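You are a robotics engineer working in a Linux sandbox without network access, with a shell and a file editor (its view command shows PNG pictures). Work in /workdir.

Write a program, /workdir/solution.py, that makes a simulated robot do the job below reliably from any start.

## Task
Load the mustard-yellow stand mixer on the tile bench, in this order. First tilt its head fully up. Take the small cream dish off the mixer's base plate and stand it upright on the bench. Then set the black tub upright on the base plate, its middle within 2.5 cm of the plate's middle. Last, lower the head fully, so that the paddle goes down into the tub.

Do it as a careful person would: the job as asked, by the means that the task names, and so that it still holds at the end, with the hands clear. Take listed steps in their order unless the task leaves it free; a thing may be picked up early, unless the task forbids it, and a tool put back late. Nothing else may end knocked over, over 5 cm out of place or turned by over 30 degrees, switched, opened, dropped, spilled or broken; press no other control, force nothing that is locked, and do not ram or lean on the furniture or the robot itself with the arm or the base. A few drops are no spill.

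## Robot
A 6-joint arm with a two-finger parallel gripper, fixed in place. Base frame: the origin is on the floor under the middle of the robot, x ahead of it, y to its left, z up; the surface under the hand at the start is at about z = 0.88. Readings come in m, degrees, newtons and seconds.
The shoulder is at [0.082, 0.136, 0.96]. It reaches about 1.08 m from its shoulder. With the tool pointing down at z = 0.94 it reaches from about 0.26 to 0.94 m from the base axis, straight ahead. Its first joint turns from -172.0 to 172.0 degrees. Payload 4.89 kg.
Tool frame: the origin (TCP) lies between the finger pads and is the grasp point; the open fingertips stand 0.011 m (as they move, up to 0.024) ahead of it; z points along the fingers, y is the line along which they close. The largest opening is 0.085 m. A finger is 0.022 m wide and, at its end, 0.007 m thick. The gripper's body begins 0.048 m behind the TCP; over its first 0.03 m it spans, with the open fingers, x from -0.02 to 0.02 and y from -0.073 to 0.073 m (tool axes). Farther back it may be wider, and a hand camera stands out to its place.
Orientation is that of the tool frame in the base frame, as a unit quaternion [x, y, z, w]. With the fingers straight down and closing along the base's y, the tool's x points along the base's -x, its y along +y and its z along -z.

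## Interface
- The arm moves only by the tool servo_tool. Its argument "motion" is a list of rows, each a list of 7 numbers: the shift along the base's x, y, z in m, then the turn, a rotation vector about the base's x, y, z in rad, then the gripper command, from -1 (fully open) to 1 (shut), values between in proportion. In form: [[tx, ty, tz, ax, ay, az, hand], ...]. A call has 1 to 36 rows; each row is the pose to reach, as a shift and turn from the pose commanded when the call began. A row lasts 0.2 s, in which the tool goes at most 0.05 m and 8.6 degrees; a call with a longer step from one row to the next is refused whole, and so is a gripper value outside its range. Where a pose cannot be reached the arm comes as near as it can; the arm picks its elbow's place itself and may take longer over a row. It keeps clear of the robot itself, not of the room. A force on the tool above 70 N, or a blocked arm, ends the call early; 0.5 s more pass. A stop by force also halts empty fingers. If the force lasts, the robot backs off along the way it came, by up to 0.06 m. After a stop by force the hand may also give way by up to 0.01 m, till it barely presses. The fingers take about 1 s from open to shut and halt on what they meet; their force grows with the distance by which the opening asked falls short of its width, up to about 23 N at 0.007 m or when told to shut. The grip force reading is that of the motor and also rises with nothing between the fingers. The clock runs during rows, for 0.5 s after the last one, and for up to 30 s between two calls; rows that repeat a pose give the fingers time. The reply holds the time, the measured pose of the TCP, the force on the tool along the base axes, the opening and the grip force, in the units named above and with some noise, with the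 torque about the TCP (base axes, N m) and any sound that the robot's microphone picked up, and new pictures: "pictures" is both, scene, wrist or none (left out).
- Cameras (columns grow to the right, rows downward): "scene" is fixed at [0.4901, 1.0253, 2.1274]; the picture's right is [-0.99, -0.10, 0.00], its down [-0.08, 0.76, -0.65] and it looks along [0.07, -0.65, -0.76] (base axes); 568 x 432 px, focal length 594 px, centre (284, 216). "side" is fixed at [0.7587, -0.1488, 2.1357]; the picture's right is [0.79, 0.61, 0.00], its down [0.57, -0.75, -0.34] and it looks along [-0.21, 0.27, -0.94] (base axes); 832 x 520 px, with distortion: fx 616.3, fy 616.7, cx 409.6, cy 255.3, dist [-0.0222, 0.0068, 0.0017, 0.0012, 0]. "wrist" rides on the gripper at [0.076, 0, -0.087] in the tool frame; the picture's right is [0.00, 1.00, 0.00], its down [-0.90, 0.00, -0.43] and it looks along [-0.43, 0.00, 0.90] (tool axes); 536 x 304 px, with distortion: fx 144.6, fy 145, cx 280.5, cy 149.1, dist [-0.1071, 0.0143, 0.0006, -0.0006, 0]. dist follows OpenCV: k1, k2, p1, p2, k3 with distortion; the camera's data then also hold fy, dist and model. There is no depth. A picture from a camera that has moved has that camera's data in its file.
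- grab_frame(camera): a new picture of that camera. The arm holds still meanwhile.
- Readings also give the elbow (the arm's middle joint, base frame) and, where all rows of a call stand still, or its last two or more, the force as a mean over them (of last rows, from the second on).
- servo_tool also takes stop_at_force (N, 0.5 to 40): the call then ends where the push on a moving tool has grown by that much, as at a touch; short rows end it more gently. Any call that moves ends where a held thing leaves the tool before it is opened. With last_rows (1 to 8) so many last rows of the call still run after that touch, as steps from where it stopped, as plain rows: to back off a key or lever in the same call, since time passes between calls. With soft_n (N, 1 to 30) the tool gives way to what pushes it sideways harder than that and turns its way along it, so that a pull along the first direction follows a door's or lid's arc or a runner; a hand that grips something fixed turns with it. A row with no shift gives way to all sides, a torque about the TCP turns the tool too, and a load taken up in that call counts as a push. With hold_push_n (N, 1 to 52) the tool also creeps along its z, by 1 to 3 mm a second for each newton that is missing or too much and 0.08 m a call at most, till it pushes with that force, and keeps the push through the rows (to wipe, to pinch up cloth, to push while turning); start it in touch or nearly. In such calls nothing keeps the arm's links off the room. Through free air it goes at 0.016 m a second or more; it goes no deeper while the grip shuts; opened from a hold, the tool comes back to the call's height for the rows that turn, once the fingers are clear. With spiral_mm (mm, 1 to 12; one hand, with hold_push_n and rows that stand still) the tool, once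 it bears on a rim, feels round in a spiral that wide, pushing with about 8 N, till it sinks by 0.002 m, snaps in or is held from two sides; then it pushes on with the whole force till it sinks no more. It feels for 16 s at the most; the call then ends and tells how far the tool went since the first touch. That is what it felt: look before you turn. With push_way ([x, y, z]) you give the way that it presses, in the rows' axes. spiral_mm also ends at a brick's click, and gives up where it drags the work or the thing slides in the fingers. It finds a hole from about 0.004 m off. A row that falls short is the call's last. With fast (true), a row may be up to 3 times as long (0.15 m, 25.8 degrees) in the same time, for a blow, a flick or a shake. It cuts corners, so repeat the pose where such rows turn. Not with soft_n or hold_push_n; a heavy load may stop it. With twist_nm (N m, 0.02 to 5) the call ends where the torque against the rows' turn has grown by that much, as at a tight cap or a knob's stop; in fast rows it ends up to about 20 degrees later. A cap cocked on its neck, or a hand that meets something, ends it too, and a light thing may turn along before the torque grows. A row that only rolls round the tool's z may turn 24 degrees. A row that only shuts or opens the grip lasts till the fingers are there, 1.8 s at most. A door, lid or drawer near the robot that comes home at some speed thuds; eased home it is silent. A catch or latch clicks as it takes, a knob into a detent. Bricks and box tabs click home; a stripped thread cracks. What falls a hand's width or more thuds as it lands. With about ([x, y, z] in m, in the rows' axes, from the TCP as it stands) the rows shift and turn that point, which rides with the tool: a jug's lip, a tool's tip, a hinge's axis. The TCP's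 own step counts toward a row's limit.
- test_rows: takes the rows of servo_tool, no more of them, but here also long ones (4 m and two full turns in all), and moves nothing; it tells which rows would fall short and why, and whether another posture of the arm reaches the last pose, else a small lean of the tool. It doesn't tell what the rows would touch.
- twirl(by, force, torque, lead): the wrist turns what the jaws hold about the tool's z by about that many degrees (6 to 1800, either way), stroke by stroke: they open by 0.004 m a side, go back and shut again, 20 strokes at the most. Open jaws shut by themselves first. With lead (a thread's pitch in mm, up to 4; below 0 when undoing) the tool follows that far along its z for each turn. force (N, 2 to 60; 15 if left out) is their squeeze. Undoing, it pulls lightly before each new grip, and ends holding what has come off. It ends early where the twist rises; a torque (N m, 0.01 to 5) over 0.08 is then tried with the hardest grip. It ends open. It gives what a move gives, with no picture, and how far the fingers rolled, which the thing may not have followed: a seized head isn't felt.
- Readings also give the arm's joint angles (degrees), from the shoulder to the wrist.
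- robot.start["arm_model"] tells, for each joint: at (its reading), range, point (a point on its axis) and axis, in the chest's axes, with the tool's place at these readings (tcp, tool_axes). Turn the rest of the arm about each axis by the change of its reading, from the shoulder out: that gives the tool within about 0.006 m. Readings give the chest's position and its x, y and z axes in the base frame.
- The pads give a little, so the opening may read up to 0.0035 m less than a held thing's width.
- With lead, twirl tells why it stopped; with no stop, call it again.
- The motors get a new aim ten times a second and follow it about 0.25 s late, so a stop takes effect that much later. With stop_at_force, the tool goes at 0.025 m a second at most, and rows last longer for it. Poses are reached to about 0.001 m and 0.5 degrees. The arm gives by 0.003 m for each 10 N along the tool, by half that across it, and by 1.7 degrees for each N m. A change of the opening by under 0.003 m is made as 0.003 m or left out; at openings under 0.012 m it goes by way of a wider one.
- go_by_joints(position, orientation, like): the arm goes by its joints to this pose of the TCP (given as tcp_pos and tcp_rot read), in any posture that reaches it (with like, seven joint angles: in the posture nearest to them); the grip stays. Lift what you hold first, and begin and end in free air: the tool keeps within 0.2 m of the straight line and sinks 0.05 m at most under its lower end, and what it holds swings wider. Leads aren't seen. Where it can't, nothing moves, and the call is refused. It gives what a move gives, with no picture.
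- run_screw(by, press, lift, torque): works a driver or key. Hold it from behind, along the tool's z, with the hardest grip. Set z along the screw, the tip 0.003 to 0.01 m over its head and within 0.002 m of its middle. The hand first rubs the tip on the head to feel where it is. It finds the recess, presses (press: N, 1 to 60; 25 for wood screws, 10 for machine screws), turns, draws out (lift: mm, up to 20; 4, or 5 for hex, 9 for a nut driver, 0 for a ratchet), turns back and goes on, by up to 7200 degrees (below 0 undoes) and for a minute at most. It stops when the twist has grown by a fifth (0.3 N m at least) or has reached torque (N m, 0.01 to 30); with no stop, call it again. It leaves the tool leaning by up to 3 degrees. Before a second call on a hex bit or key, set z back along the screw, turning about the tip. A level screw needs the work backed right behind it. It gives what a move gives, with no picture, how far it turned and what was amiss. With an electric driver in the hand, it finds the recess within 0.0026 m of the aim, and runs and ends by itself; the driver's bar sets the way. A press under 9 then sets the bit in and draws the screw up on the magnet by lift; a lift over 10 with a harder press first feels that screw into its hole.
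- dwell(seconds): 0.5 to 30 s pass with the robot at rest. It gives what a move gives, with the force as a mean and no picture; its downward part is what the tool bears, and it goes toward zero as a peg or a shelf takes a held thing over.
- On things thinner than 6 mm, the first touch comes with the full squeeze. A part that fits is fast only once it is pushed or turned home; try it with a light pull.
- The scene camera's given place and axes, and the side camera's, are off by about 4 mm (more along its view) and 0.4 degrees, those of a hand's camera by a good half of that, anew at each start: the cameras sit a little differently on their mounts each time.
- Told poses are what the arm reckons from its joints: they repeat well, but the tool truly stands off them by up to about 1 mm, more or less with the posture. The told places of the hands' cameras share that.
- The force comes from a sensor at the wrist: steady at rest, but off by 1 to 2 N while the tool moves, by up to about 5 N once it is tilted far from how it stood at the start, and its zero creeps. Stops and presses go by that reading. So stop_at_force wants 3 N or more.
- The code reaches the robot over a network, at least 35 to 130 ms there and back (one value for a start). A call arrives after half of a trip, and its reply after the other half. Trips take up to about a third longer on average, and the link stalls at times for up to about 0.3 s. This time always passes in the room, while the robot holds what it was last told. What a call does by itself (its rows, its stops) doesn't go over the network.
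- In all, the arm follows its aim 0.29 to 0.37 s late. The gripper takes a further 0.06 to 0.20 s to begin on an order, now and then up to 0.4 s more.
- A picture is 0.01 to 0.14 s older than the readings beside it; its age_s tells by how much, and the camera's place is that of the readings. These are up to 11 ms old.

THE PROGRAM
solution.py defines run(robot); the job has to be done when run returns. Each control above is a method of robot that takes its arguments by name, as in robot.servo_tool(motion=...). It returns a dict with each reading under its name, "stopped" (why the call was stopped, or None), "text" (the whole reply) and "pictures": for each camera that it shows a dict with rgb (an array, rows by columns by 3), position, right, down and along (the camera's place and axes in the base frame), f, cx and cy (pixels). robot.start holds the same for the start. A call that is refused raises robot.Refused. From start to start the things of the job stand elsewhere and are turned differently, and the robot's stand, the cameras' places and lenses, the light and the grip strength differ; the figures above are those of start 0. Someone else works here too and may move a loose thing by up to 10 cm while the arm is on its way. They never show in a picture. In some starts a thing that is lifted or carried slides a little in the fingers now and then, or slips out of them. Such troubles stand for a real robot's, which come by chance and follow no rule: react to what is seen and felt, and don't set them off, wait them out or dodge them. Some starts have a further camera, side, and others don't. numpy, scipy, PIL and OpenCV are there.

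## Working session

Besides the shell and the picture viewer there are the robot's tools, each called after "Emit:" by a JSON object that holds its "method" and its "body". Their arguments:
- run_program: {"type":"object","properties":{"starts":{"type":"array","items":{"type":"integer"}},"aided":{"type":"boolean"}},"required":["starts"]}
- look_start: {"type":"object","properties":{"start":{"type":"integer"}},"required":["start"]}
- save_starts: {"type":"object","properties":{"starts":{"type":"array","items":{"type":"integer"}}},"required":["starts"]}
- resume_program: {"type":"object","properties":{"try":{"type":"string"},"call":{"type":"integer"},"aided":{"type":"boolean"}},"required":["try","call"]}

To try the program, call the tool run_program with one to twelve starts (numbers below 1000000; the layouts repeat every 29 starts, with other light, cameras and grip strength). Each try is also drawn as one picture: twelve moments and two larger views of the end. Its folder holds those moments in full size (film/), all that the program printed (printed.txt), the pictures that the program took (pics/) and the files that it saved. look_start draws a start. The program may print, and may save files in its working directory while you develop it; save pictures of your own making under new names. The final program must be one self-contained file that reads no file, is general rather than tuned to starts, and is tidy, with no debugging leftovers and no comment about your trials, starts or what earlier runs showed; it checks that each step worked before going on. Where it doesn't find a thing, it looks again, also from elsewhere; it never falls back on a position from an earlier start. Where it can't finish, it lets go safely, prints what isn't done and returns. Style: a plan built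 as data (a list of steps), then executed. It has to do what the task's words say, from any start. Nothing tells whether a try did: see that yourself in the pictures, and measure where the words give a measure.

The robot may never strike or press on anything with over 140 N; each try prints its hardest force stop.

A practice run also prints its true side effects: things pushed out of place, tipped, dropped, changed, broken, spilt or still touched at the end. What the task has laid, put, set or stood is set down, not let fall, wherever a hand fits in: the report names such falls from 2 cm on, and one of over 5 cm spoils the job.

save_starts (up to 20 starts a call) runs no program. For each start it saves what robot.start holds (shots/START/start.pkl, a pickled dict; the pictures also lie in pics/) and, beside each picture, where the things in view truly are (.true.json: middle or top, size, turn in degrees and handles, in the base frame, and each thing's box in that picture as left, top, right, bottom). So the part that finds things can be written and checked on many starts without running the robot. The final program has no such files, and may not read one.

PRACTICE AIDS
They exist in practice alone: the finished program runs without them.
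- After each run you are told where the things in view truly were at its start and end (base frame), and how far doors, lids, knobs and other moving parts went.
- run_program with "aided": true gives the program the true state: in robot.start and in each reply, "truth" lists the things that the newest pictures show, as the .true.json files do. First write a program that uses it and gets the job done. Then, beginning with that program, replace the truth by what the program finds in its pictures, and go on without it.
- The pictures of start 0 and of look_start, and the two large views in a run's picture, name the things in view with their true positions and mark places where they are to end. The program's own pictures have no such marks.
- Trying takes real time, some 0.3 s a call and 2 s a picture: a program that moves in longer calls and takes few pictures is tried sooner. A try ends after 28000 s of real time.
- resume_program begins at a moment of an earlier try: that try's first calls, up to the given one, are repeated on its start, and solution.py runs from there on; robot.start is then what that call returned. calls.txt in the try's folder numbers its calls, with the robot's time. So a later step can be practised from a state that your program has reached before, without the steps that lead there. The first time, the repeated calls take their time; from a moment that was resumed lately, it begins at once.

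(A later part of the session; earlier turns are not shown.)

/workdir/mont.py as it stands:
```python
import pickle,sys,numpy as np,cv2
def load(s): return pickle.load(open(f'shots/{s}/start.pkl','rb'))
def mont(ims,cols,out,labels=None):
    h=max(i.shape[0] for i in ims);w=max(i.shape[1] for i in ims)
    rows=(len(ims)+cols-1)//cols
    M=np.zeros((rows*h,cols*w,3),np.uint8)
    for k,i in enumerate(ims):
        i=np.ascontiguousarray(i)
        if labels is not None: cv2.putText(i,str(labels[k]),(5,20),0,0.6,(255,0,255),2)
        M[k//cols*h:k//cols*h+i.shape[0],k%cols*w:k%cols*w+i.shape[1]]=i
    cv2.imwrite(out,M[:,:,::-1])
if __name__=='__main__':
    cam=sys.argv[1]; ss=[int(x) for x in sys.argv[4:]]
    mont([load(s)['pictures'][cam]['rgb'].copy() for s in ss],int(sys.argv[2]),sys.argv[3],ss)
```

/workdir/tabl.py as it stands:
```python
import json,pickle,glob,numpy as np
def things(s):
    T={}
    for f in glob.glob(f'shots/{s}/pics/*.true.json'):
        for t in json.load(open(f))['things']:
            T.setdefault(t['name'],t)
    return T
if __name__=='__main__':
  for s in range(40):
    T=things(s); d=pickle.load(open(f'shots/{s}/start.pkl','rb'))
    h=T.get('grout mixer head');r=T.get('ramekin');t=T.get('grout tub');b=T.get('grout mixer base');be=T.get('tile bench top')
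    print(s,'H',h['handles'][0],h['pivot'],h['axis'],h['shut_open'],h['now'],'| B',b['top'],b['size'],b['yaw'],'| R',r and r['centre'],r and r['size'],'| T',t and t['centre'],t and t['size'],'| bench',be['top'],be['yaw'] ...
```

View /workdir/v/a.png

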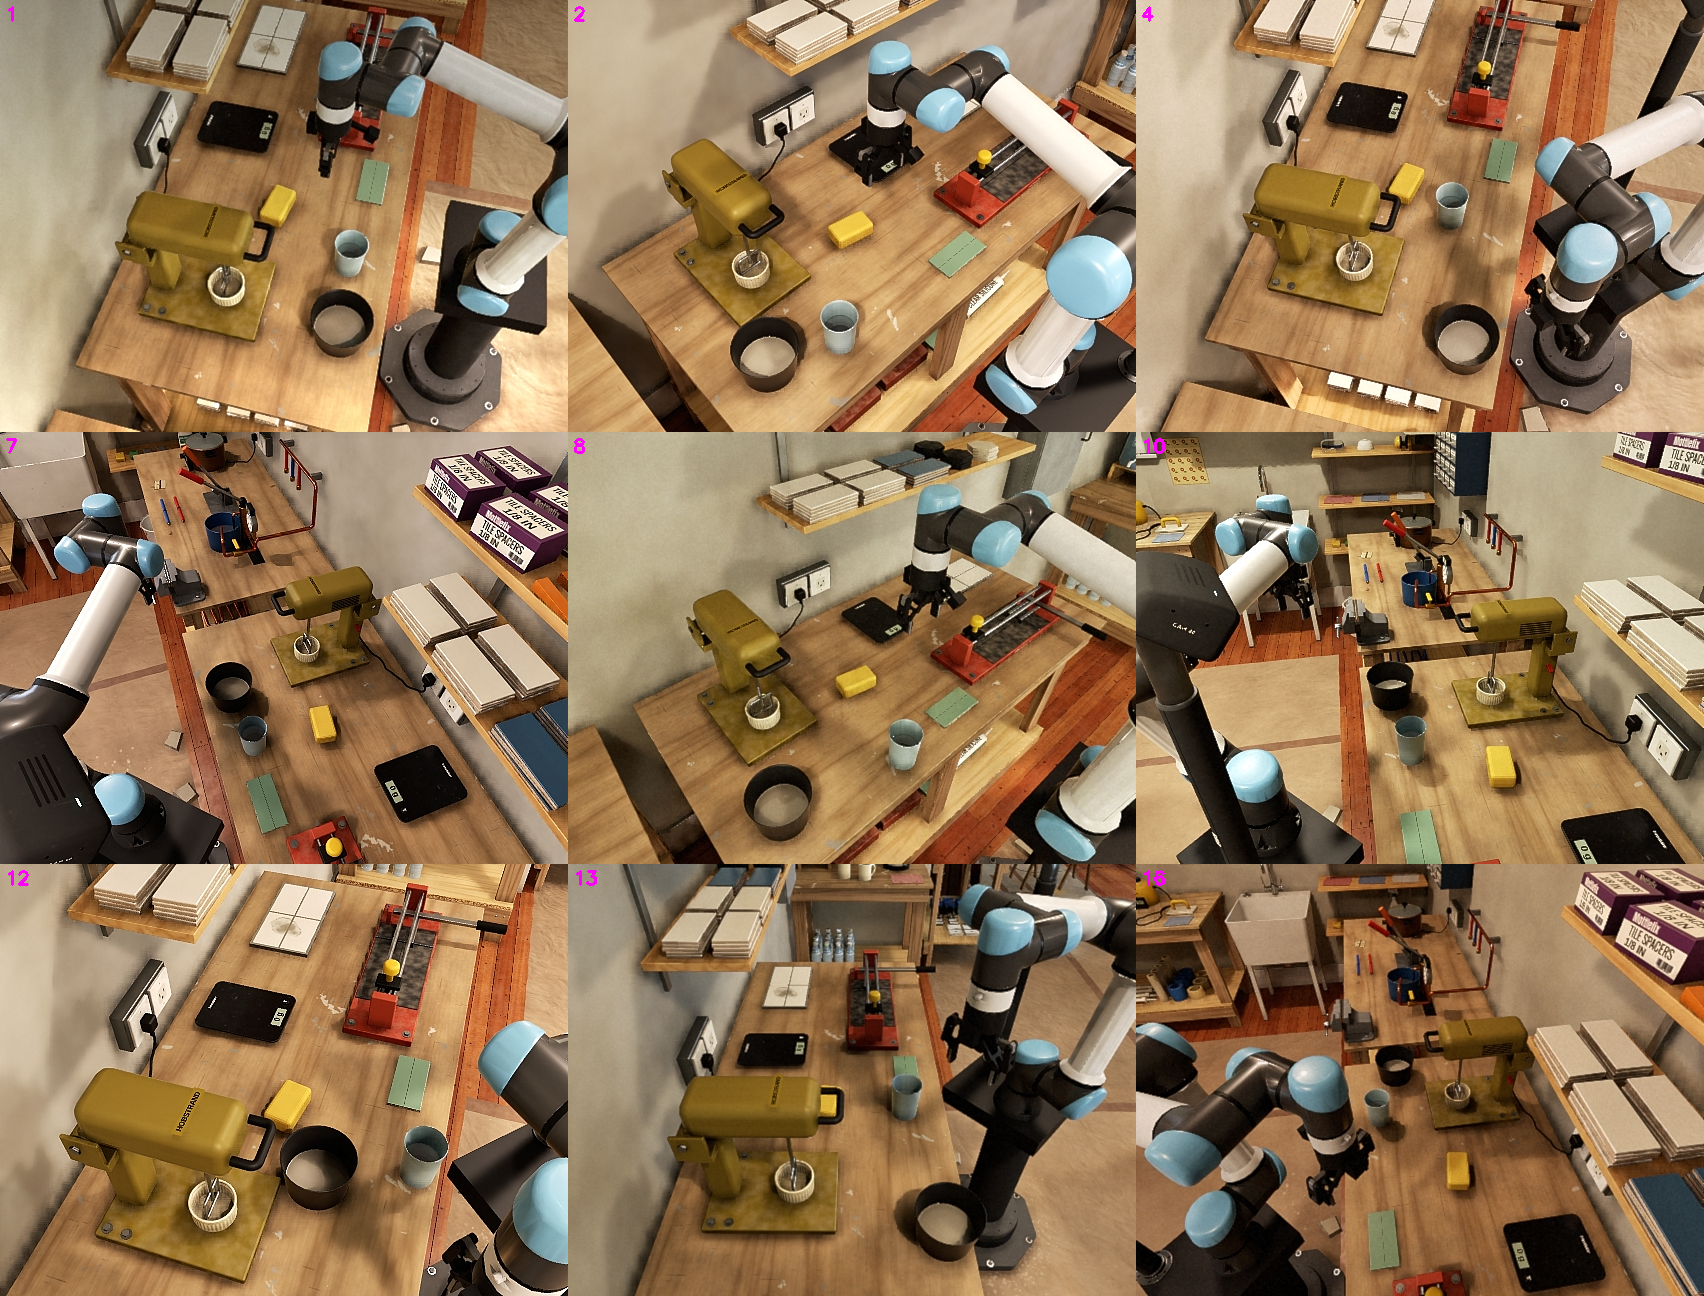

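View /workdir/v/b.png

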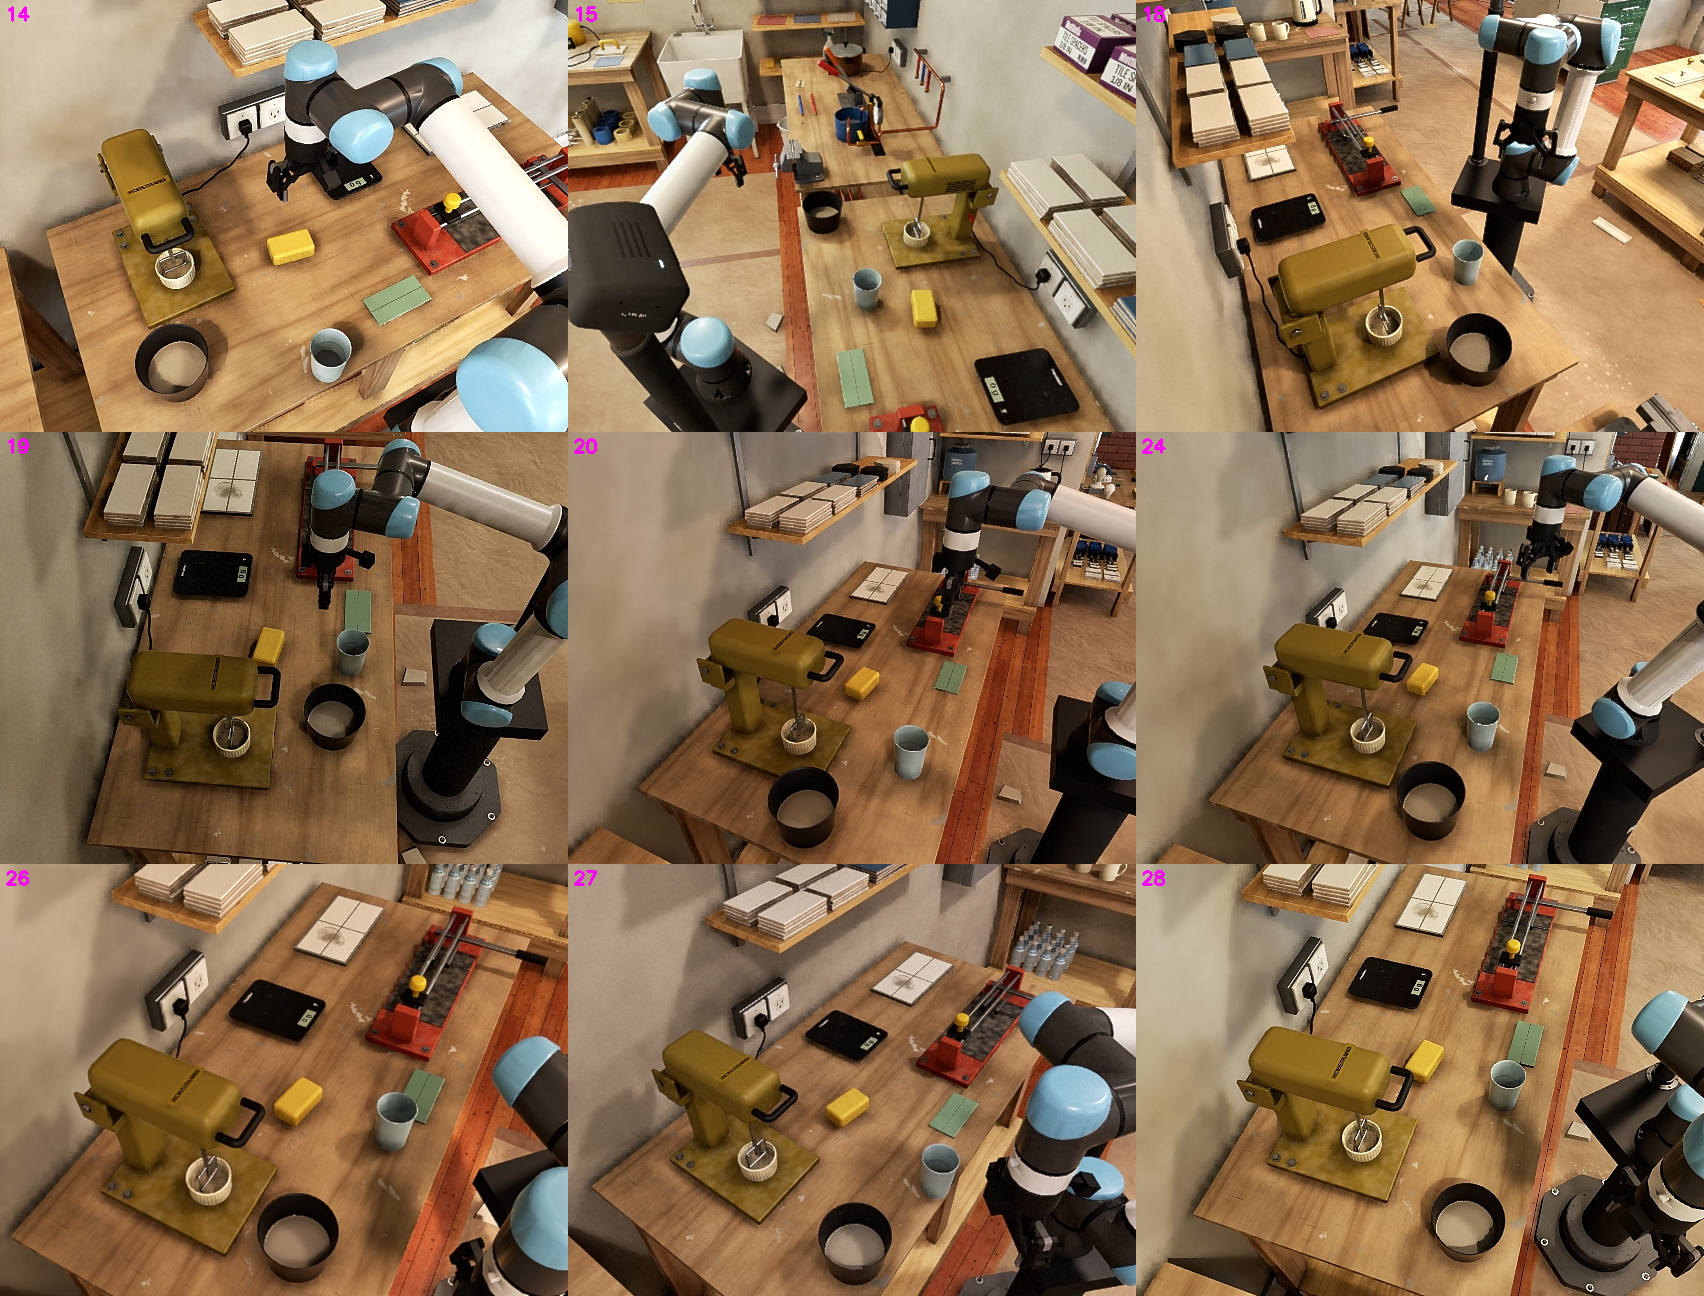

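```bash
cd /workdir; python3 - <<'E'
from mont import *
from tabl import things
import json
ims=[];L=[]
for s,cam in [(12,'scene'),(13,'scene'),(10,'scene'),(14,'scene'),(18,'scene'),(15,'scene')]:
    d=load(s); T={t['name']:t for t in json.load(open(f'shots/{s}/pics/000_{cam}.true.json'))['things']}
    b=T['grout mixer head']['box']; cx=(b[0]+b[2])//2; cy=(b[1]+b[3])//2+35
    r=int(max(b[2]-b[0],b[3]-b[1])*0.62)+15
    im=cv2.getRectSubPix(d['pictures'][cam]['rgb'],(2*r,2*r),(cx,cy))
    ims.append(cv2.resize(im,(600,600),interpolation=cv2.INTER_CUBIC));L.append(s)
mont(ims,3,'v/a.png',L)
for s in range(29):
    T=things(s); h=T['grout mixer head']; b=np.array(T['grout mixer base']['top'])
    ex=np.array(h['pivot'])-np.array(h['handles'][0]); ex[2]=0; ex/=np.linalg.norm(ex); ey=np.array([-ex[1],ex[0],0])
    loc=lambda p: np.round([ (np.array(p)-b)@ex,(np.array(p)-b)@ey],3).tolist()
    print(s,'yaw',round(np.degrees(np.arctan2(ex[1],ex[0]))),'axis1',loc([0.06,0,0]),{k[:9]:loc(v.get('centre',v.get('top'))) for k,v in T.items() if k not in('wall tile','grout mixer head','ramekin','grout mixer base','mixing paddle','tile bench top')})
E
```

```text
0 yaw 0 axis1 [-0.64, -0.28] {'grout tub': [-0.292, 0.058], 'water mea': [-0.368, -0.21], 'grout spo': [-0.06, -0.28], 'marked gr': [-0.3, -0.44]}
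1 yaw 0 axis1 [-0.64, -0.28] {'grout tub': [-0.294, 0.035], 'water mea': [-0.28, -0.156], 'grout spo': [-0.06, -0.28], 'marked gr': [-0.3, -0.44], 'grout mix': [0.16, -0.048]}
2 yaw 0 axis1 [-0.64, -0.38] {'grout tub': [-0.219, 0.12], 'grout spo': [-0.06, -0.28], 'water mea': [-0.28, -0.042], 'marked gr': [-0.3, -0.44]}
3 yaw 0 axis1 [-0.64, -0.33] {'grout tub': [-0.188, 0.175], 'water mea': [-0.28, -0.091], 'grout spo': [-0.06, -0.28], 'marked gr': [-0.3, -0.44]}
4 yaw -45 axis1 [-0.658, -0.238] {'grout tub': [-0.31, 0.143], 'vice jaw': [-0.391, 0.49], 'vice scre': [-0.465, 0.49]}
5 yaw -45 axis1 [-0.658, -0.238] {'grout tub': [-0.284, 0.183], 'vice jaw': [-0.391, 0.49], 'vice scre': [-0.465, 0.49]}
6 yaw 0 axis1 [-0.64, -0.28] {'grout tub': [-0.18, 0.101], 'water mea': [-0.28, -0.253], 'grout spo': [-0.06, -0.28], 'marked gr': [-0.3, -0.44], 'grout mix': [0.16, -0.048]}
7 yaw -45 axis1 [-0.657, -0.34] {'grout tub': [-0.298, -0.072]}
8 yaw 0 axis1 [-0.69, -0.48] {'grout tub': [-0.257, 0.11], 'water mea': [-0.328, -0.21], 'marked gr': [-0.3, -0.44], 'grout spo': [-0.06, -0.28], 'scoring c': [-0.2, -0.635]}
9 yaw 0 axis1 [-0.69, -0.33] {'grout tub': [-0.227, -0.001], 'water mea': [-0.28, -0.175], 'grout spo': [-0.06, -0.28], 'marked gr': [-0.3, -0.44], 'scoring c': [-0.2, -0.635]}
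10 yaw -45 axis1 [-0.658, -0.287] {'grout tub': [-0.306, 0.076]}
11 yaw 0 axis1 [-0.64, -0.38] {'grout tub': [-0.313, 0.132], 'water mea': [-0.28, -0.092], 'grout spo': [-0.06, -0.28], 'marked gr': [-0.3, -0.44]}
12 yaw -45 axis1 [-0.658, -0.238] {'grout tub': [-0.167, -0.13], 'vice jaw': [-0.391, 0.49], 'vice scre': [-0.465, 0.49]}
13 yaw -45 axis1 [-0.658, -0.387] {'grout tub': [-0.339, 0.106], 'water mea': [-0.28, -0.269]}
14 yaw 0 axis1 [-0.59, -0.43] {'grout tub': [-0.226, 0.082], 'grout spo': [-0.06, -0.28], 'water mea': [-0.362, -0.21]}
15 yaw -45 axis1 [-0.657, -0.34] {'grout tub': [-0.309, 0.158]}
16 yaw 45 axis1 [-0.708, -0.373] {'grout tub': [-0.202, 0.178], 'scoring c': [-0.2, -0.636], 'marked gr': [-0.301, -0.441], 'sprung st': [-0.2, -0.636]}
17 yaw -45 axis1 [-0.658, -0.238] {'grout tub': [-0.276, 0.118], 'vice jaw': [-0.391, 0.49], 'vice scre': [-0.465, 0.49], 'water mea': [-0.28, -0.064]}
18 yaw -45 axis1 [-0.708, -0.438] {'grout tub': [-0.169, 0.158], 'water mea': [-0.28, -0.079]}
19 yaw 0 axis1 [-0.64, -0.28] {'grout tub': [-0.242, -0.068], 'water mea': [-0.28, -0.258], 'grout spo': [-0.06, -0.28], 'marked gr': [-0.3, -0.44]}
20 yaw 0 axis1 [-0.74, -0.38] {'grout tub': [-0.117, 0.179], 'water mea': [-0.28, -0.048], 'marked gr': [-0.3, -0.44], 'grout spo': [-0.06, -0.28], 'scoring c': [-0.2, -0.635]}
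21 yaw -45 axis1 [-0.658, -0.238] {'grout tub': [-0.271, -0.018], 'vice jaw': [-0.391, 0.49], 'vice scre': [-0.465, 0.49]}
22 yaw -45 axis1 [-0.658, -0.238] {'grout tub': [-0.233, 0.2], 'vice jaw': [-0.391, 0.49], 'vice scre': [-0.465, 0.49], 'water mea': [-0.28, -0.048]}
23 yaw -45 axis1 [-0.658, -0.238] {'grout tub': [-0.237, -0.012], 'vice jaw': [-0.391, 0.49], 'vice scre': [-0.465, 0.49]}
24 yaw 45 axis1 [-0.708, -0.373] {'grout tub': [-0.214, 0.136], 'scoring c': [-0.2, -0.636], 'marked gr': [-0.301, -0.441]}
25 yaw -45 axis1 [-0.658, -0.238] {'grout tub': [-0.331, 0.093], 'vice jaw': [-0.391, 0.49], 'vice scre': [-0.465, 0.49]}
26 yaw -45 axis1 [-0.708, -0.288] {'grout tub': [-0.215, 0.034]}
27 yaw -45 axis1 [-0.657, -0.34] {'grout tub': [-0.313, 0.044], 'water mea': [-0.366, -0.211]}
28 yaw -45 axis1 [-0.708, -0.288] {'grout tub': [-0.28, 0.117]}
```

View /workdir/v/a.png

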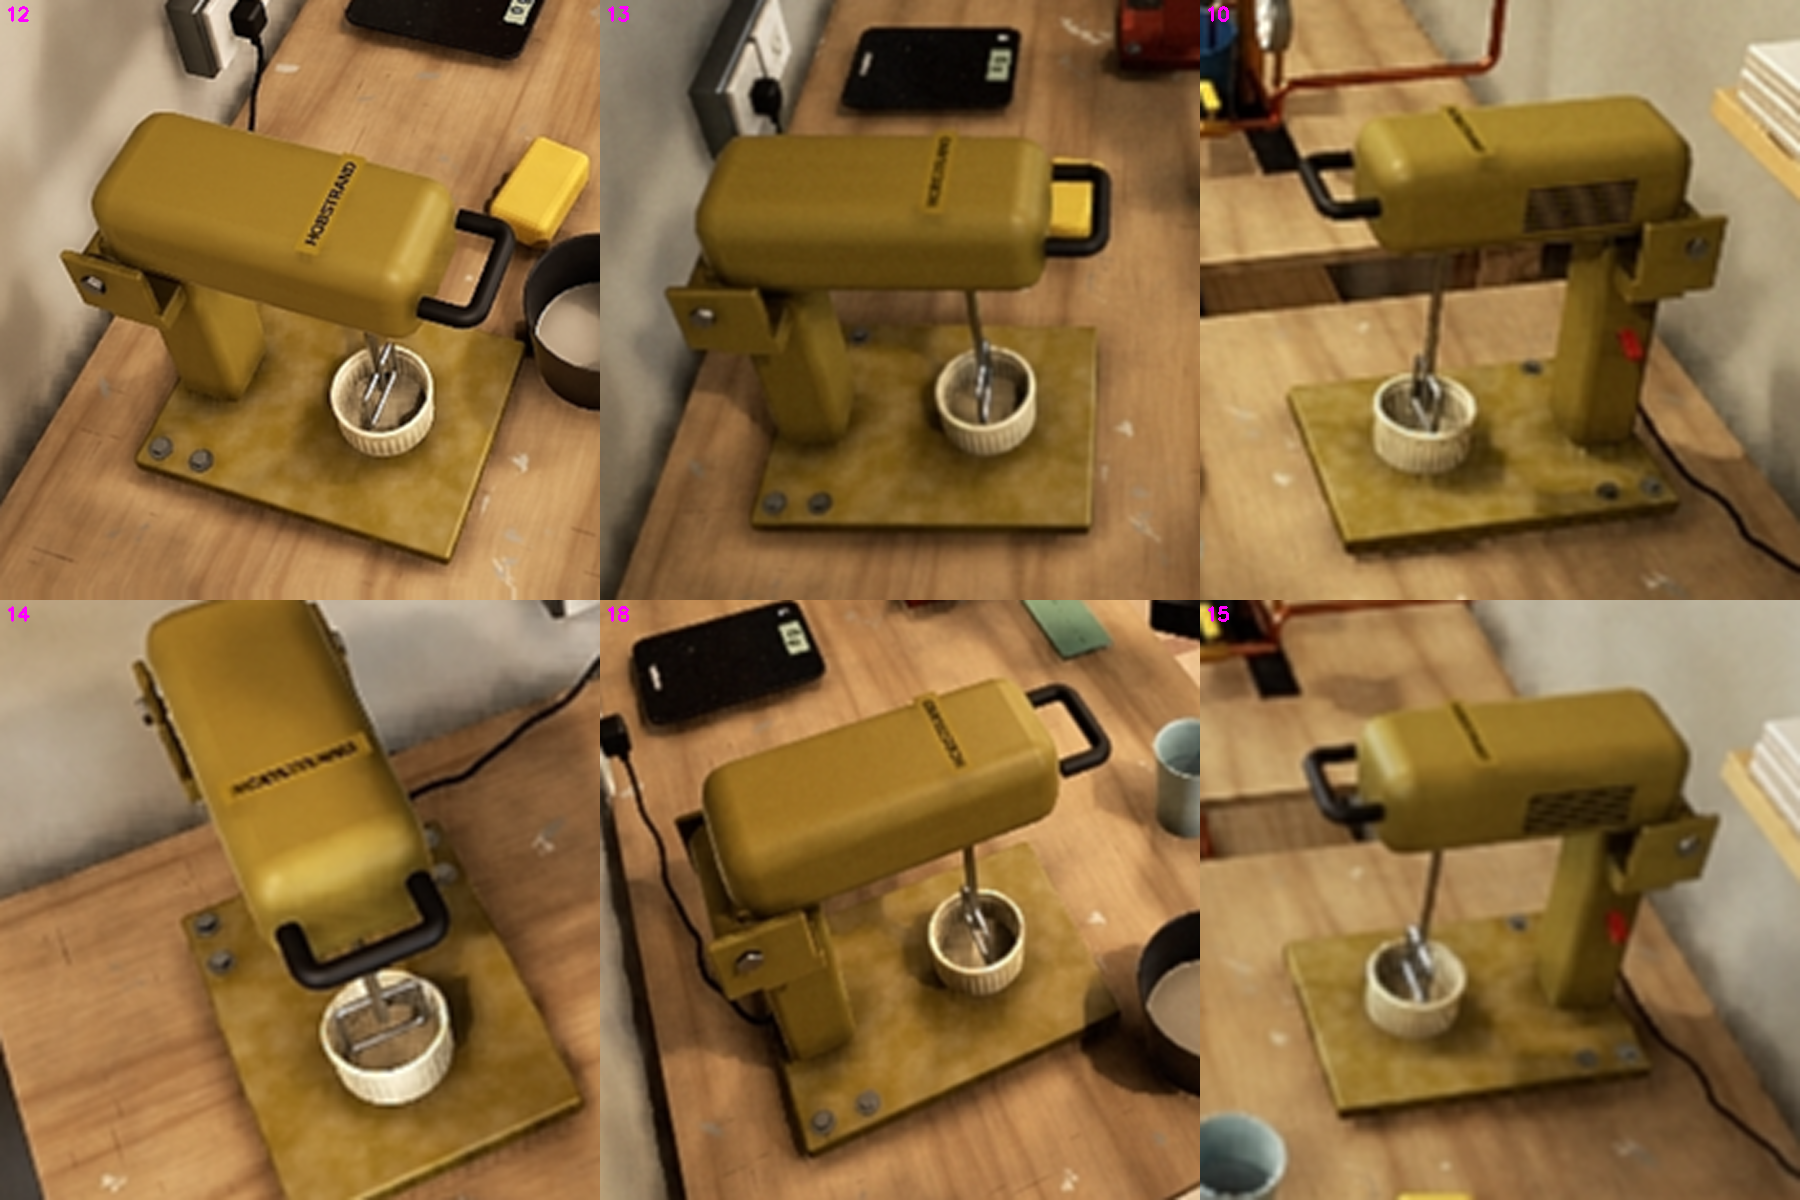

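```bash
cd /workdir; cat > lib0.py <<'E'
import numpy as np, pickle
from scipy.spatial.transform import Rotation as Rot
UP=np.array([0,0,1.])
def unit(v): 
    v=np.asarray(v,float); return v/np.linalg.norm(v)
def rot(axis,deg): return Rot.from_rotvec(np.asarray(axis,float)*np.radians(deg)).as_matrix()
def frame(z,y):
    z=unit(z); y=unit(np.asarray(y,float)-z*(z@y)); return np.column_stack([np.cross(y,z),y,z])
def fk(start,q):
    m=start['arm_model']; R=np.eye(3); t=np.zeros(3); pts=[]
    for i in range(7):
        p=np.array(m['point'][i]); pts.append(R@p+t)
        if np.linalg.norm(m['axis'][i])<.5: continue
        Ri=rot(unit(m['axis'][i]),q[i]-m['at'][i]); t=t+R@(p-Ri@p); R=R@Ri
    c=np.array(start['chest position'])
    return R@np.array(m['tcp'])+t+c, R@np.array(m['tool_axes']).T, np.array(pts)+c
def ik(p,R):
    z=R[:,2]; W=p-0.242*z-np.array([0.06,0,0.96])
    h=np.hypot(W[0],W[1]); q1=np.arctan2(W[1],W[0])-np.arcsin(0.134/h)
    n=np.array([-np.sin(q1),np.cos(q1),0]); f=np.array([np.cos(q1),np.sin(q1),0])
    a=unit(np.cross(n,z)); P=W+0.1*a; r,hh=P@f,P[2]; d=np.hypot(r,hh)
    c=(d*d-.425**2-.392**2)/(2*.425*.392)
    if abs(c)>1: return None,d
    q3=np.arccos(c); q2=np.arctan2(r,hh)-np.arctan2(.392*np.sin(q3),.425+.392*np.cos(q3))
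    q4=q2+q3-np.arctan2(-a@f,-a[2])+np.pi/2
    q4=(q4+np.radians(77))%(2*np.pi)-np.radians(77)
    q5=np.arccos(n@z)
    q6=np.arctan2(np.cross(a,R[:,0])@z,a@R[:,0])
    return np.degrees([q1,q2,0,q3,q4,q5,q6]),d
class Bot:
    def __init__(s,robot):
        s.r=robot; s.last=robot.start; s.grip=-1; s.shots=[]
    @property
    def p(s): return np.array(s.last['tcp_pos'])
    @property
    def R(s): return Rot.from_quat(s.last['tcp_rot']).as_matrix()
    def rows(s,poses,**kw):
        p,R=s.p,s.R
        rows=[[*(a-p),*Rot.from_matrix(B@R.T).as_rotvec(),s.grip] for a,B in poses]
        s.last=s.r.servo_tool(motion=[[float(x) for x in r] for r in rows],**kw)
        return s.last
    def go(s,p,R=None,step=0.04,turn=7,**kw):
        R=s.R if R is None else R; p=np.array(p,float)
        p0,R0=s.p,s.R; rv=Rot.from_matrix(R@R0.T).as_rotvec()
        n=int(max(1,np.ceil(np.linalg.norm(p-p0)/step),np.ceil(np.degrees(np.linalg.norm(rv))/turn)))
        poses=[(p0+(p-p0)*k/n,Rot.from_rotvec(rv*k/n).as_matrix()@R0) for k in range(1,n+1)]
        for i in range(0,n,36):
            s.rows(poses[i:i+36],**kw)
            if s.last['stopped']: break
        return s.last
    def hand(s,w):
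        s.grip=float(np.clip(1-2*w/0.085,-1,1)); s.last=s.r.servo_tool(motion=[[0,0,0,0,0,0,s.grip]]); return s.last
    def say(s,tag):
        L=s.last; print(tag,'t',L['time_s'],'p',L['tcp_pos'],'F',L['contact_force'],'T',L['ft_torque'],'w',L['width'],L['finger_force'],'q',L['joint angles'],L['stopped'])
    def shot(s,cam,tag):
        L=s.r.grab_frame(camera=cam); pic=L['pictures'][cam]
        s.shots.append(dict(tag=tag,cam=cam,pic=pic,p=s.p,R=s.R,w=s.last['width'],q=s.last['joint angles'],truth=L.get('truth')))
        pickle.dump(s.shots,open('shots.pkl','wb')); return pic
E
python3 - <<'E'
from lib0 import *
from mont import load
d=load(0)
rng=np.random.default_rng(0)
for k in range(6):
    q=np.array(d['arm_model']['at'])+rng.uniform(-50,50,7); q[2]=0
    p,R,pts=fk(d,q); print(np.round(q,1),np.round(ik(p,R)[0],1))
for s in range(40):
    d=load(s); w=d['pictures']['wrist']; R=Rot.from_quat(d['tcp_rot']).as_matrix()
    if s%5==0: print(s,np.round(R.T@(w['position']-d['tcp_pos']),4),np.round(R.T@w['along'],3),w['f'],w['cx'],w['cy'],w['dist'], list(d['pictures']), d['pictures']['scene'].get('dist'))
E
python3 mont.py wrist 3 v/a.png 1 2 4 7 8 10 12 13 16 18 20 24
```

```text
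Traceback (most recent call last):
  File "<stdin>", line 7, in <module>
TypeError: unsupported operand type(s) for *: 'NoneType' and 'float'
```

View /workdir/v/a.png

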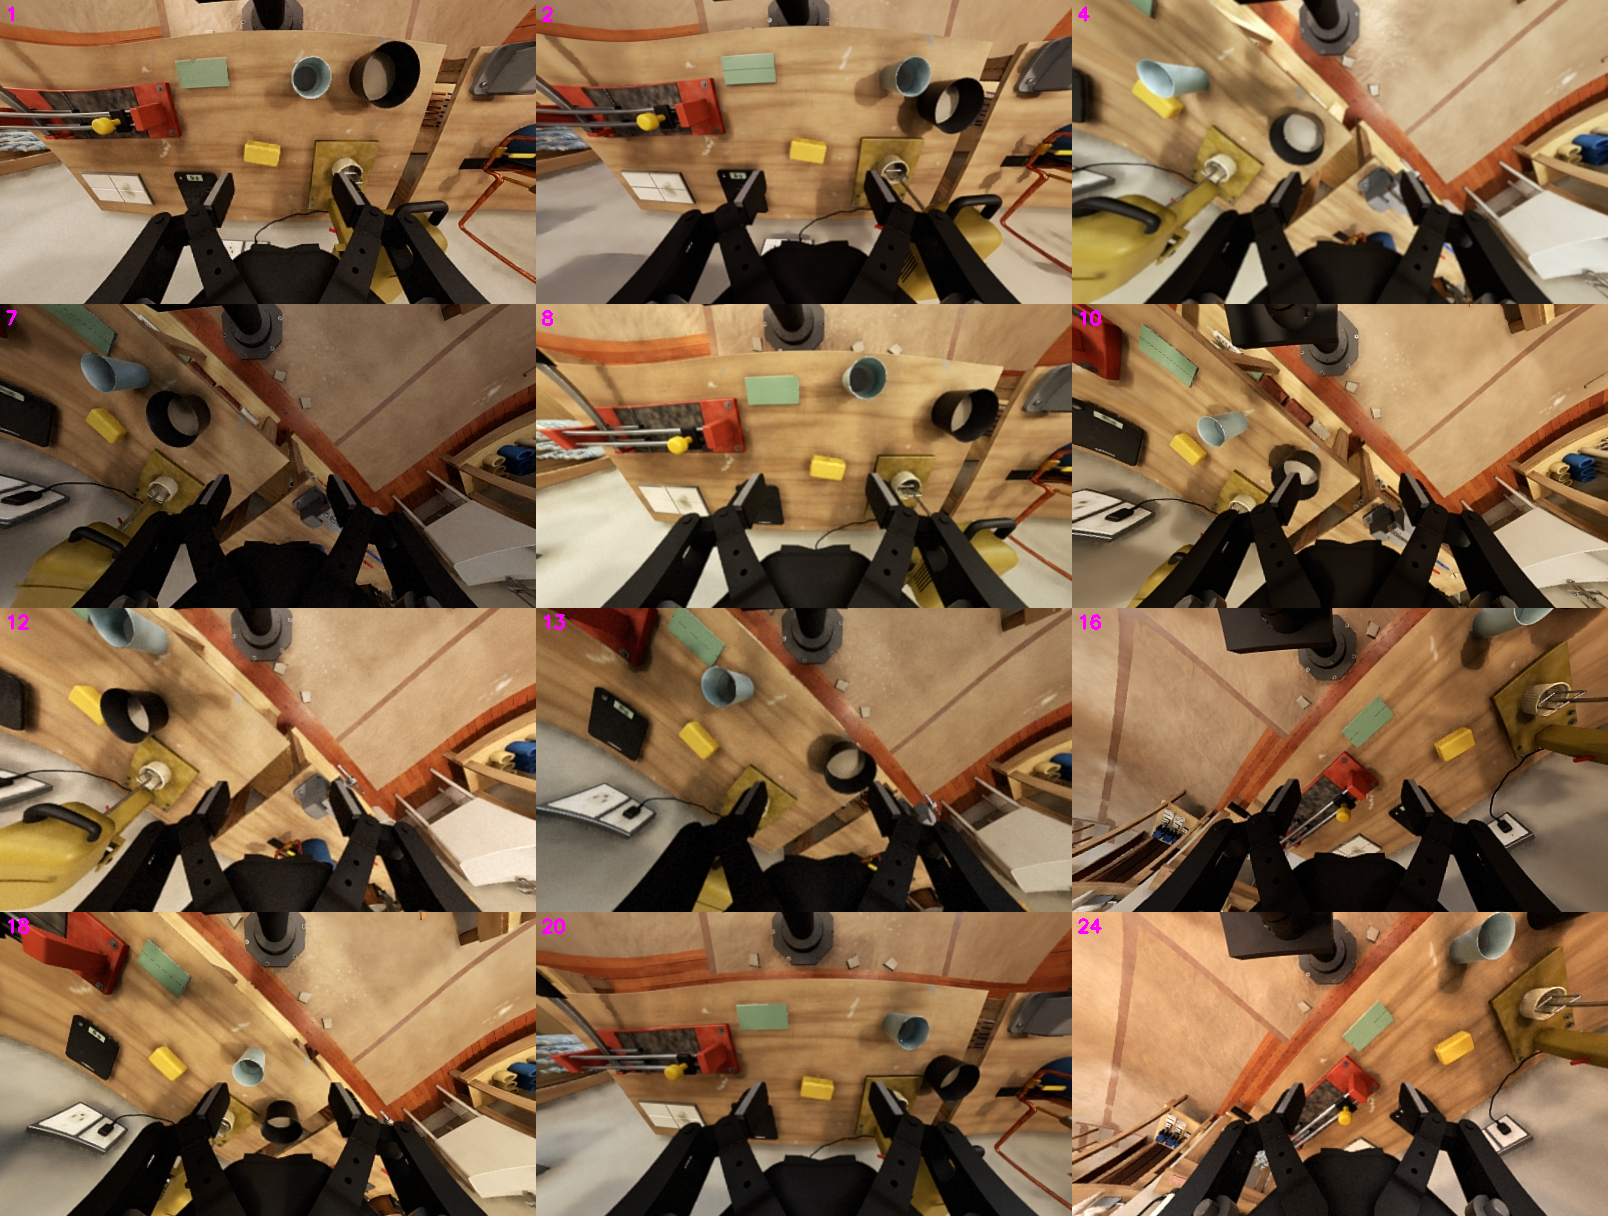

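```bash
cd /workdir; python3 - <<'E'
from lib0 import *
from mont import load
d=load(0)
rng=np.random.default_rng(0)
for k in range(8):
    q=np.array(d['arm_model']['at'])+rng.uniform(-40,40,7)*(k>0); q[2]=0
    p,R,pts=fk(d,q); r=ik(p,R); print(np.round(q,1),r[0] if r[0] is None else np.round(r[0],1),r[1])
for s in range(40):
    d=load(s); w=d['pictures']['wrist']; R=Rot.from_quat(d['tcp_rot']).as_matrix()
    if s%5==0: print(s,np.round(R.T@(w['position']-d['tcp_pos']),4),np.round(R.T@w['along'],3),w['f'],w['cx'],w['cy'],w['dist'], list(d['pictures']), d['pictures']['scene'].get('dist'))
E
```

```text
[-9.2 -7.1  0.  83.8 76.8 90.  -9.2] [-9.2 -7.1  0.  83.8 76.7 90.  -9.2] 0.6086394703803001
[  9.2  -3.6   0.  109.1  37.  118.6 -46.6] [  9.2  -3.6   0.  109.1  37.  118.6 -46.6] 0.4748853498794439
[  9.2 -33.    0.   87.1  60.7  83.9 -47. ] [  9.2 -33.    0.   87.1  60.7  83.9 -47. ] 0.5926093815619611
[-39.2   6.6   0.   93.   67.5 129.8  29.2] [-39.2   6.6   0.   93.   67.4 129.8  29.2] 0.562845431965473
[  5.7   5.    0.   74.9  47.6 107.8  -7.2] [  5.7   5.    0.   74.9  47.5 107.8  -7.2] 0.648979465112572
[-24.4  -8.2   0.  118.5  65.4  95.8 -23.5] [-24.4  -8.2   0.  118.5  65.4  95.7 -23.5] 0.41864147204788615
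[ -1.6 -20.    0.  115.   54.9  99.9 -42.5] [ -1.6 -20.    0.  115.   54.9  99.9 -42.5] 0.43982265666561043
[ 17.4  15.9   0.  113.9  41.4  76.9 -37.2] [ 17.4  15.9   0.  113.9  41.4  76.9 -37.2] 0.446411416568999
0 [ 0.076   0.0003 -0.0865] [-0.43  -0.002  0.903] 144.6 280.5 149.1 [-0.1071  0.0143  0.0006 -0.0006  0.    ] ['scene', 'wrist', 'side'] None
5 [ 0.0758  0.     -0.0864] [-0.43  -0.002  0.903] 144.6 280.5 149.1 [-0.1071  0.0143  0.0006 -0.0006  0.    ] ['scene', 'wrist', 'side'] None
10 [ 0.0756 -0.0003 -0.0865] [-0.429  0.002  0.903] 144.6 280.5 149.1 [-0.1071  0.0143  0.0006 -0.0006  0.    ] ['scene', 'wrist', 'side'] None
15 [ 0.076  -0.0003 -0.0868] [-0.43   0.     0.903] 144.6 280.5 149.1 [-0.1071  0.0143  0.0006 -0.0006  0.    ] ['scene', 'wrist', 'side'] None
20 [ 0.0759  0.0001 -0.0866] [-0.43  -0.002  0.903] 144.6 280.5 149.1 [-0.1071  0.0143  0.0006 -0.0006  0.    ] ['scene', 'wrist', 'side'] None
25 [ 0.0758  0.0001 -0.0867] [-0.43  -0.001  0.903] 144.6 280.5 149.1 [-0.1071  0.0143  0.0006 -0.0006  0.    ] ['scene', 'wrist', 'side'] None
30 [ 0.076  -0.0002 -0.0864] [-0.43   0.002  0.903] 144.6 280.5 149.1 [-0.1071  0.0143  0.0006 -0.0006  0.    ] ['scene', 'wrist', 'side'] None
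35 [ 0.0759 -0.0002 -0.0866] [-0.431  0.001  0.902] 144.6 280.5 149.1 [-0.1071  0.0143  0.0006 -0.0006  0.    ] ['scene', 'wrist', 'side'] None
```

```bash
cd /workdir; cat >> lib0.py <<'E'
def mixer_truth(start):
    T={t['name']:t for t in (start['truth']['things'] if isinstance(start['truth'],dict) else start['truth'])}
    h=T['grout mixer head']; ax=unit(h['axis']); ex=np.cross(ax,UP)
    o=np.array(h['pivot'])-0.19*ex; o[2]=0
    return o,np.column_stack([ex,ax,UP]),T
def hpose(o,A,theta,pitch,yaw,back=0,dr=0):
    a=np.radians(theta+9.46); r=0.3041+dr
    p=np.array([0.19-r*np.cos(a),0,1.13+r*np.sin(a)])
    pi,ya=np.radians([pitch,yaw])
    R=rot([0,1,0],pitch)@rot(UP,yaw)@frame([1,0,0],[0,0,1])
    return o+A@(p-back*R[:,2]),A@R
E
cat > e1.py <<'E'
def run(robot):
    b=Bot(robot); print(str(robot.start['truth'])[:300])
    o,A,T=mixer_truth(robot.start); W=lambda *p:o+A@np.array(p)
    b.go(W(-0.22,-0.15,1.25)); b.shot('wrist','down1')
    b.go(W(-0.22,0,1.22),A@rot([0,1,0],-30)@frame([0,0,-1],[0,1,0])); b.say('v'); b.shot('wrist','p30')
    b.go(W(-0.17,0,1.10),A@rot([0,1,0],-40)@frame([0,0,-1],[0,1,0])); b.say('v'); b.shot('wrist','p40');b.shot('scene','p40')
    b.go(W(-0.22,-0.05,1.2))
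    p,R=hpose(o,A,0,25,10,back=0.12); print(ik(p,R))
    b.go(p,R); b.say('pre'); b.shot('wrist','pre12'); b.shot('scene','pre12')
    b.hand(0.045)
    b.go(*hpose(o,A,0,20,10,back=0.05)); b.shot('wrist','pre5')
    b.go(*hpose(o,A,0,20,10),stop_at_force=8); b.say('in'); b.shot('wrist','in')
    b.hand(0); b.say('shut'); b.shot('wrist','shut'); b.shot('scene','shut')
    for th in range(3,70,3):
        p,R=hpose(o,A,th,20+th*0.15,10)
        b.go(p,R,stop_at_force=35); b.say(f'th{th}')
        tr={t['name']:t for t in b.last['truth']} if isinstance(b.last.get('truth'),list) else {}
        if th%15==0: 
            b.shot('scene',f'th{th}')
            print([ (t['name'],t.get('now')) for t in b.shots[-1]['truth'] if 'head' in t['name']])
        if b.last['stopped']: print(b.last['text']); break
    b.shot('wrist','top'); b.shot('scene','top')
    b.hand(0.035); b.say('open')
    b.go(b.p-0.08*b.R[:,2]); b.say('back'); b.shot('wrist','after'); b.shot('scene','after'); b.shot('side','after')
    robot.dwell(seconds=5); b.shot('scene','later')
E
cat lib0.py e1.py > solution.py; python3 - <<'E'
from lib0 import *
o=np.array([.7,.28,0]);A=np.eye(3)
for th in (0,30,65): print(np.round(ik(*hpose(o,A,th,20+th*.15,10))[0]),hpose(o,A,th,20+th*.15,10)[1][:,0])
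E
```

```text
[ 18.   1.   0. 123. 194.  97.  96.] [-0.16317591  0.98480775  0.05939117]
[ 15.  -0.   0.  98. 164.  93.  96.] [-0.15801312  0.98480775  0.07201073]
[ 11.  20.   0.  56. 137.  89.  95.] [-0.15076114  0.98480775  0.08616709]
```

Emit:
{"method": "run_program", "body": {"starts": [0], "aided": true}}

```text
start 0: the program ran to its end; ended at 58 s after 55 calls; force stops 0; side effects: none; picture: runs/003_start0/film.png
truly, at the start (base frame, m): grout mixer head middle [0.758, 0.28, 1.175], turned to -0.0 degrees (shut 0.0, open 65.0); ramekin middle [0.7, 0.28, 0.923], turned 180.0 degrees; tile bench top top [0.65, -0.18, 0.88], turned -90.0 degrees; grout tub middle [0.408, 0.338, 0.928], turned -168.0 degrees; grout mixer base top [0.7, 0.28, 0.9], turned -90.0 degrees; water measuring cup middle [0.332, 0.07, 0.935], turned 180.0 degrees; wall tile middle [0.82, -0.046, 1.364], turned -91.0 degrees; grout sponge middle [0.64, 0.0, 0.903]; wall tile middle [0.821, -0.046, 1.372], turned -90.0 degrees; mixing paddle middle [0.7, 0.28, 1.011], turned to -0.0 degrees (shut 0.0, open 360.0); wall tile middle [0.819, -0.047, 1.38], turned -89.0 degrees; wall tile middle [0.821, -0.048, 1.388], turned -89.0 degrees; wall tile middle [0.82, -0.048, 1.396], turned -89.0 degrees; marked green tile middle [0.4, -0.16, 0.884], turned -90.0 degrees; wall tile middle [0.82, -0.219, 1.364], turned -91.0 degrees; wall tile middle [0.823, -0.217, 1.372], turned -89.0 degrees
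truly, at the end (base frame, m): grout mixer head middle [0.874, 0.28, 1.269], turned to 64.8 degrees (shut 0.0, open 65.0); ramekin middle [0.7, 0.28, 0.923], turned 180.0 degrees; tile bench top top [0.65, -0.18, 0.88], turned -90.0 degrees; grout tub middle [0.408, 0.338, 0.928], turned -168.0 degrees; grout mixer base top [0.7, 0.28, 0.9], turned -90.0 degrees; mixing paddle middle [0.702, 0.28, 1.251], turned to -0.0 degrees (shut 0.0, open 360.0); wall tile middle [0.82, -0.048, 1.396], turned -89.0 degrees; wall tile middle [0.821, -0.048, 1.388], turned -89.0 degrees; wall tile middle [0.819, -0.047, 1.38], turned -89.0 degrees; wall tile middle [0.821, -0.046, 1.372], turned -90.0 degrees; wall tile middle [0.82, -0.046, 1.364], turned -91.0 degrees; wall tile middle [0.92, -0.044, 1.396], turned -91.0 degrees; wall tile middle [0.922, -0.046, 1.388], turned -90.0 degrees; tile spacer box middle [0.821, -0.023, 1.667], turned -95.0 degrees; wall tile middle [0.922, -0.044, 1.38], turned -92.0 degrees; wall tile middle [0.92, -0.046, 1.372], turned -89.0 degrees
truly, parts that move: grout mixer head turns from 0 (shut) to 65 (open) degrees: -0 at the start, -0 to 65 on the way, 64.8 at the end; mixing paddle turns from 0 (shut) to 360 (open) degrees: -0 at the start, -0 to -0 on the way, -0 at the end
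] T [-0.07, 0.21, -0.5] w 0.0155 22.8 q [13.6, 3.2, 0.0, 88.8, 156.7, 92.4, 95.9] None
th42 t 36.2 p [0.7005, 0.28, 1.3679] F [-4.8, 4.5, -10.1] T [-0.06, 0.25, -0.52] w 0.0155 23.3 q [13.1, 4.6, 0.0, 85.4, 154.2, 91.5, 95.9] None
th45 t 37.5 p [0.7132, 0.28, 1.3777] F [-5.9, 4.3, -9.3] T [0.0, 0.24, -0.5] w 0.0155 23.4 q [12.8, 6.2, 0.0, 81.8, 151.6, 91.4, 95.9] None
[('grout mixer head', 45.1)]
th48 t 38.9 p [0.7256, 0.2799, 1.3865] F [-6.3, 3.7, -8.6] T [0.02, 0.21, -0.5] w 0.0155 22.6 q [12.6, 7.9, 0.0, 78.7, 150.1, 91.3, 95.8] None
th51 t 40.3 p [0.7405, 0.2802, 1.3954] F [-6.3, 5.2, -7.1] T [0.04, 0.35, -0.63] w 0.0155 22.7 q [12.1, 9.9, 0.0, 74.3, 147.0, 90.9, 95.6] None
th54 t 41.6 p [0.7537, 0.28, 1.4023] F [-6.7, 4.3, -7.5] T [-0.03, 0.29, -0.58] w 0.0155 22.9 q [11.7, 11.8, 0.0, 70.8, 144.8, 90.2, 95.7] None
th57 t 42.9 p [0.7687, 0.2799, 1.409] F [-6.4, 4.4, -7.1] T [0.0, 0.27, -0.55] w 0.0155 23.0 q [11.5, 14.0, 0.0, 66.7, 142.5, 90.3, 95.6] None
th60 t 44.3 p [0.7836, 0.2802, 1.4148] F [-6.2, 2.8, -6.4] T [0.01, 0.36, -0.62] w 0.0155 23.2 q [11.2, 16.2, 0.0, 63.2, 141.1, 90.1, 95.4] None
[('grout mixer head', 60.1)]
th63 t 45.7 p [0.7984, 0.2802, 1.4196] F [-5.2, 4.0, -6.7] T [0.02, 0.3, -0.68] w 0.0155 23.2 q [10.8, 18.6, 0.0, 58.5, 138.0, 89.3, 95.5] None
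th66 t 47.0 p [0.8083, 0.2801, 1.4226] F [-24.0, 2.0, -16.1] T [0.09, 0.21, -0.59] w 0.0155 22.9 q [10.5, 20.3, 0.0, 55.5, 136.4, 89.0, 95.2] None
th69 t 48.4 p [0.8214, 0.281, 1.4146] F [10.1, 6.9, -6.2] T [-0.34, 0.23, -0.41] w 0.0173 18.6 q [10.5, 22.0, 0.0, 53.9, 135.8, 89.0, 94.8] stopped in row 1: the held thing left the tool; the commanded pose is now the measured one
time_s: 48.4
tcp_pos: [0.8214, 0.281, 1.4146]
tcp_rot: [0.578, 0.645, 0.401, 0.297]
contact_force: [10.1, 6.9, -6.2]
ft_torque: [-0.34, 0.23, -0.41]
width: 0.0173
finger_force: 18.6
joint angles: [10.5, 22.0, 0.0, 53.9, 135.8, 89.0, 94.8]
elbow: [0.2149, 0.036, 1.3539]
joints allow a turn about the tool's z of: [80.0, -270.0]
chest position: [0.0006, 0.0001, 0.9599]
chest axes: [[1.0, -0.0002, -0.0006], [0.0002, 1.0, -0.0002], [0.0006, 0.0002, 1.0]]
stopped in row 1: the held thing left the tool; the commanded pose is now the measured one
open t 51.0 p [0.8209, 0.2811, 1.415] F [1.1, 2.5, 2.6] T [-0.21, 0.18, -0.28] w 0.0367 0.0 q [10.5, 22.2, 0.0, 53.3, 135.1, 89.2, 94.9] None
back t 52.4 p [0.7501, 0.2667, 1.4596] F [2.2, 3.0, 0.2] T [-0.22, 0.14, -0.34] w 0.0355 0.1 q [10.3, 12.7, 0.0, 59.7, 132.5, 88.7, 95.1] None
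```

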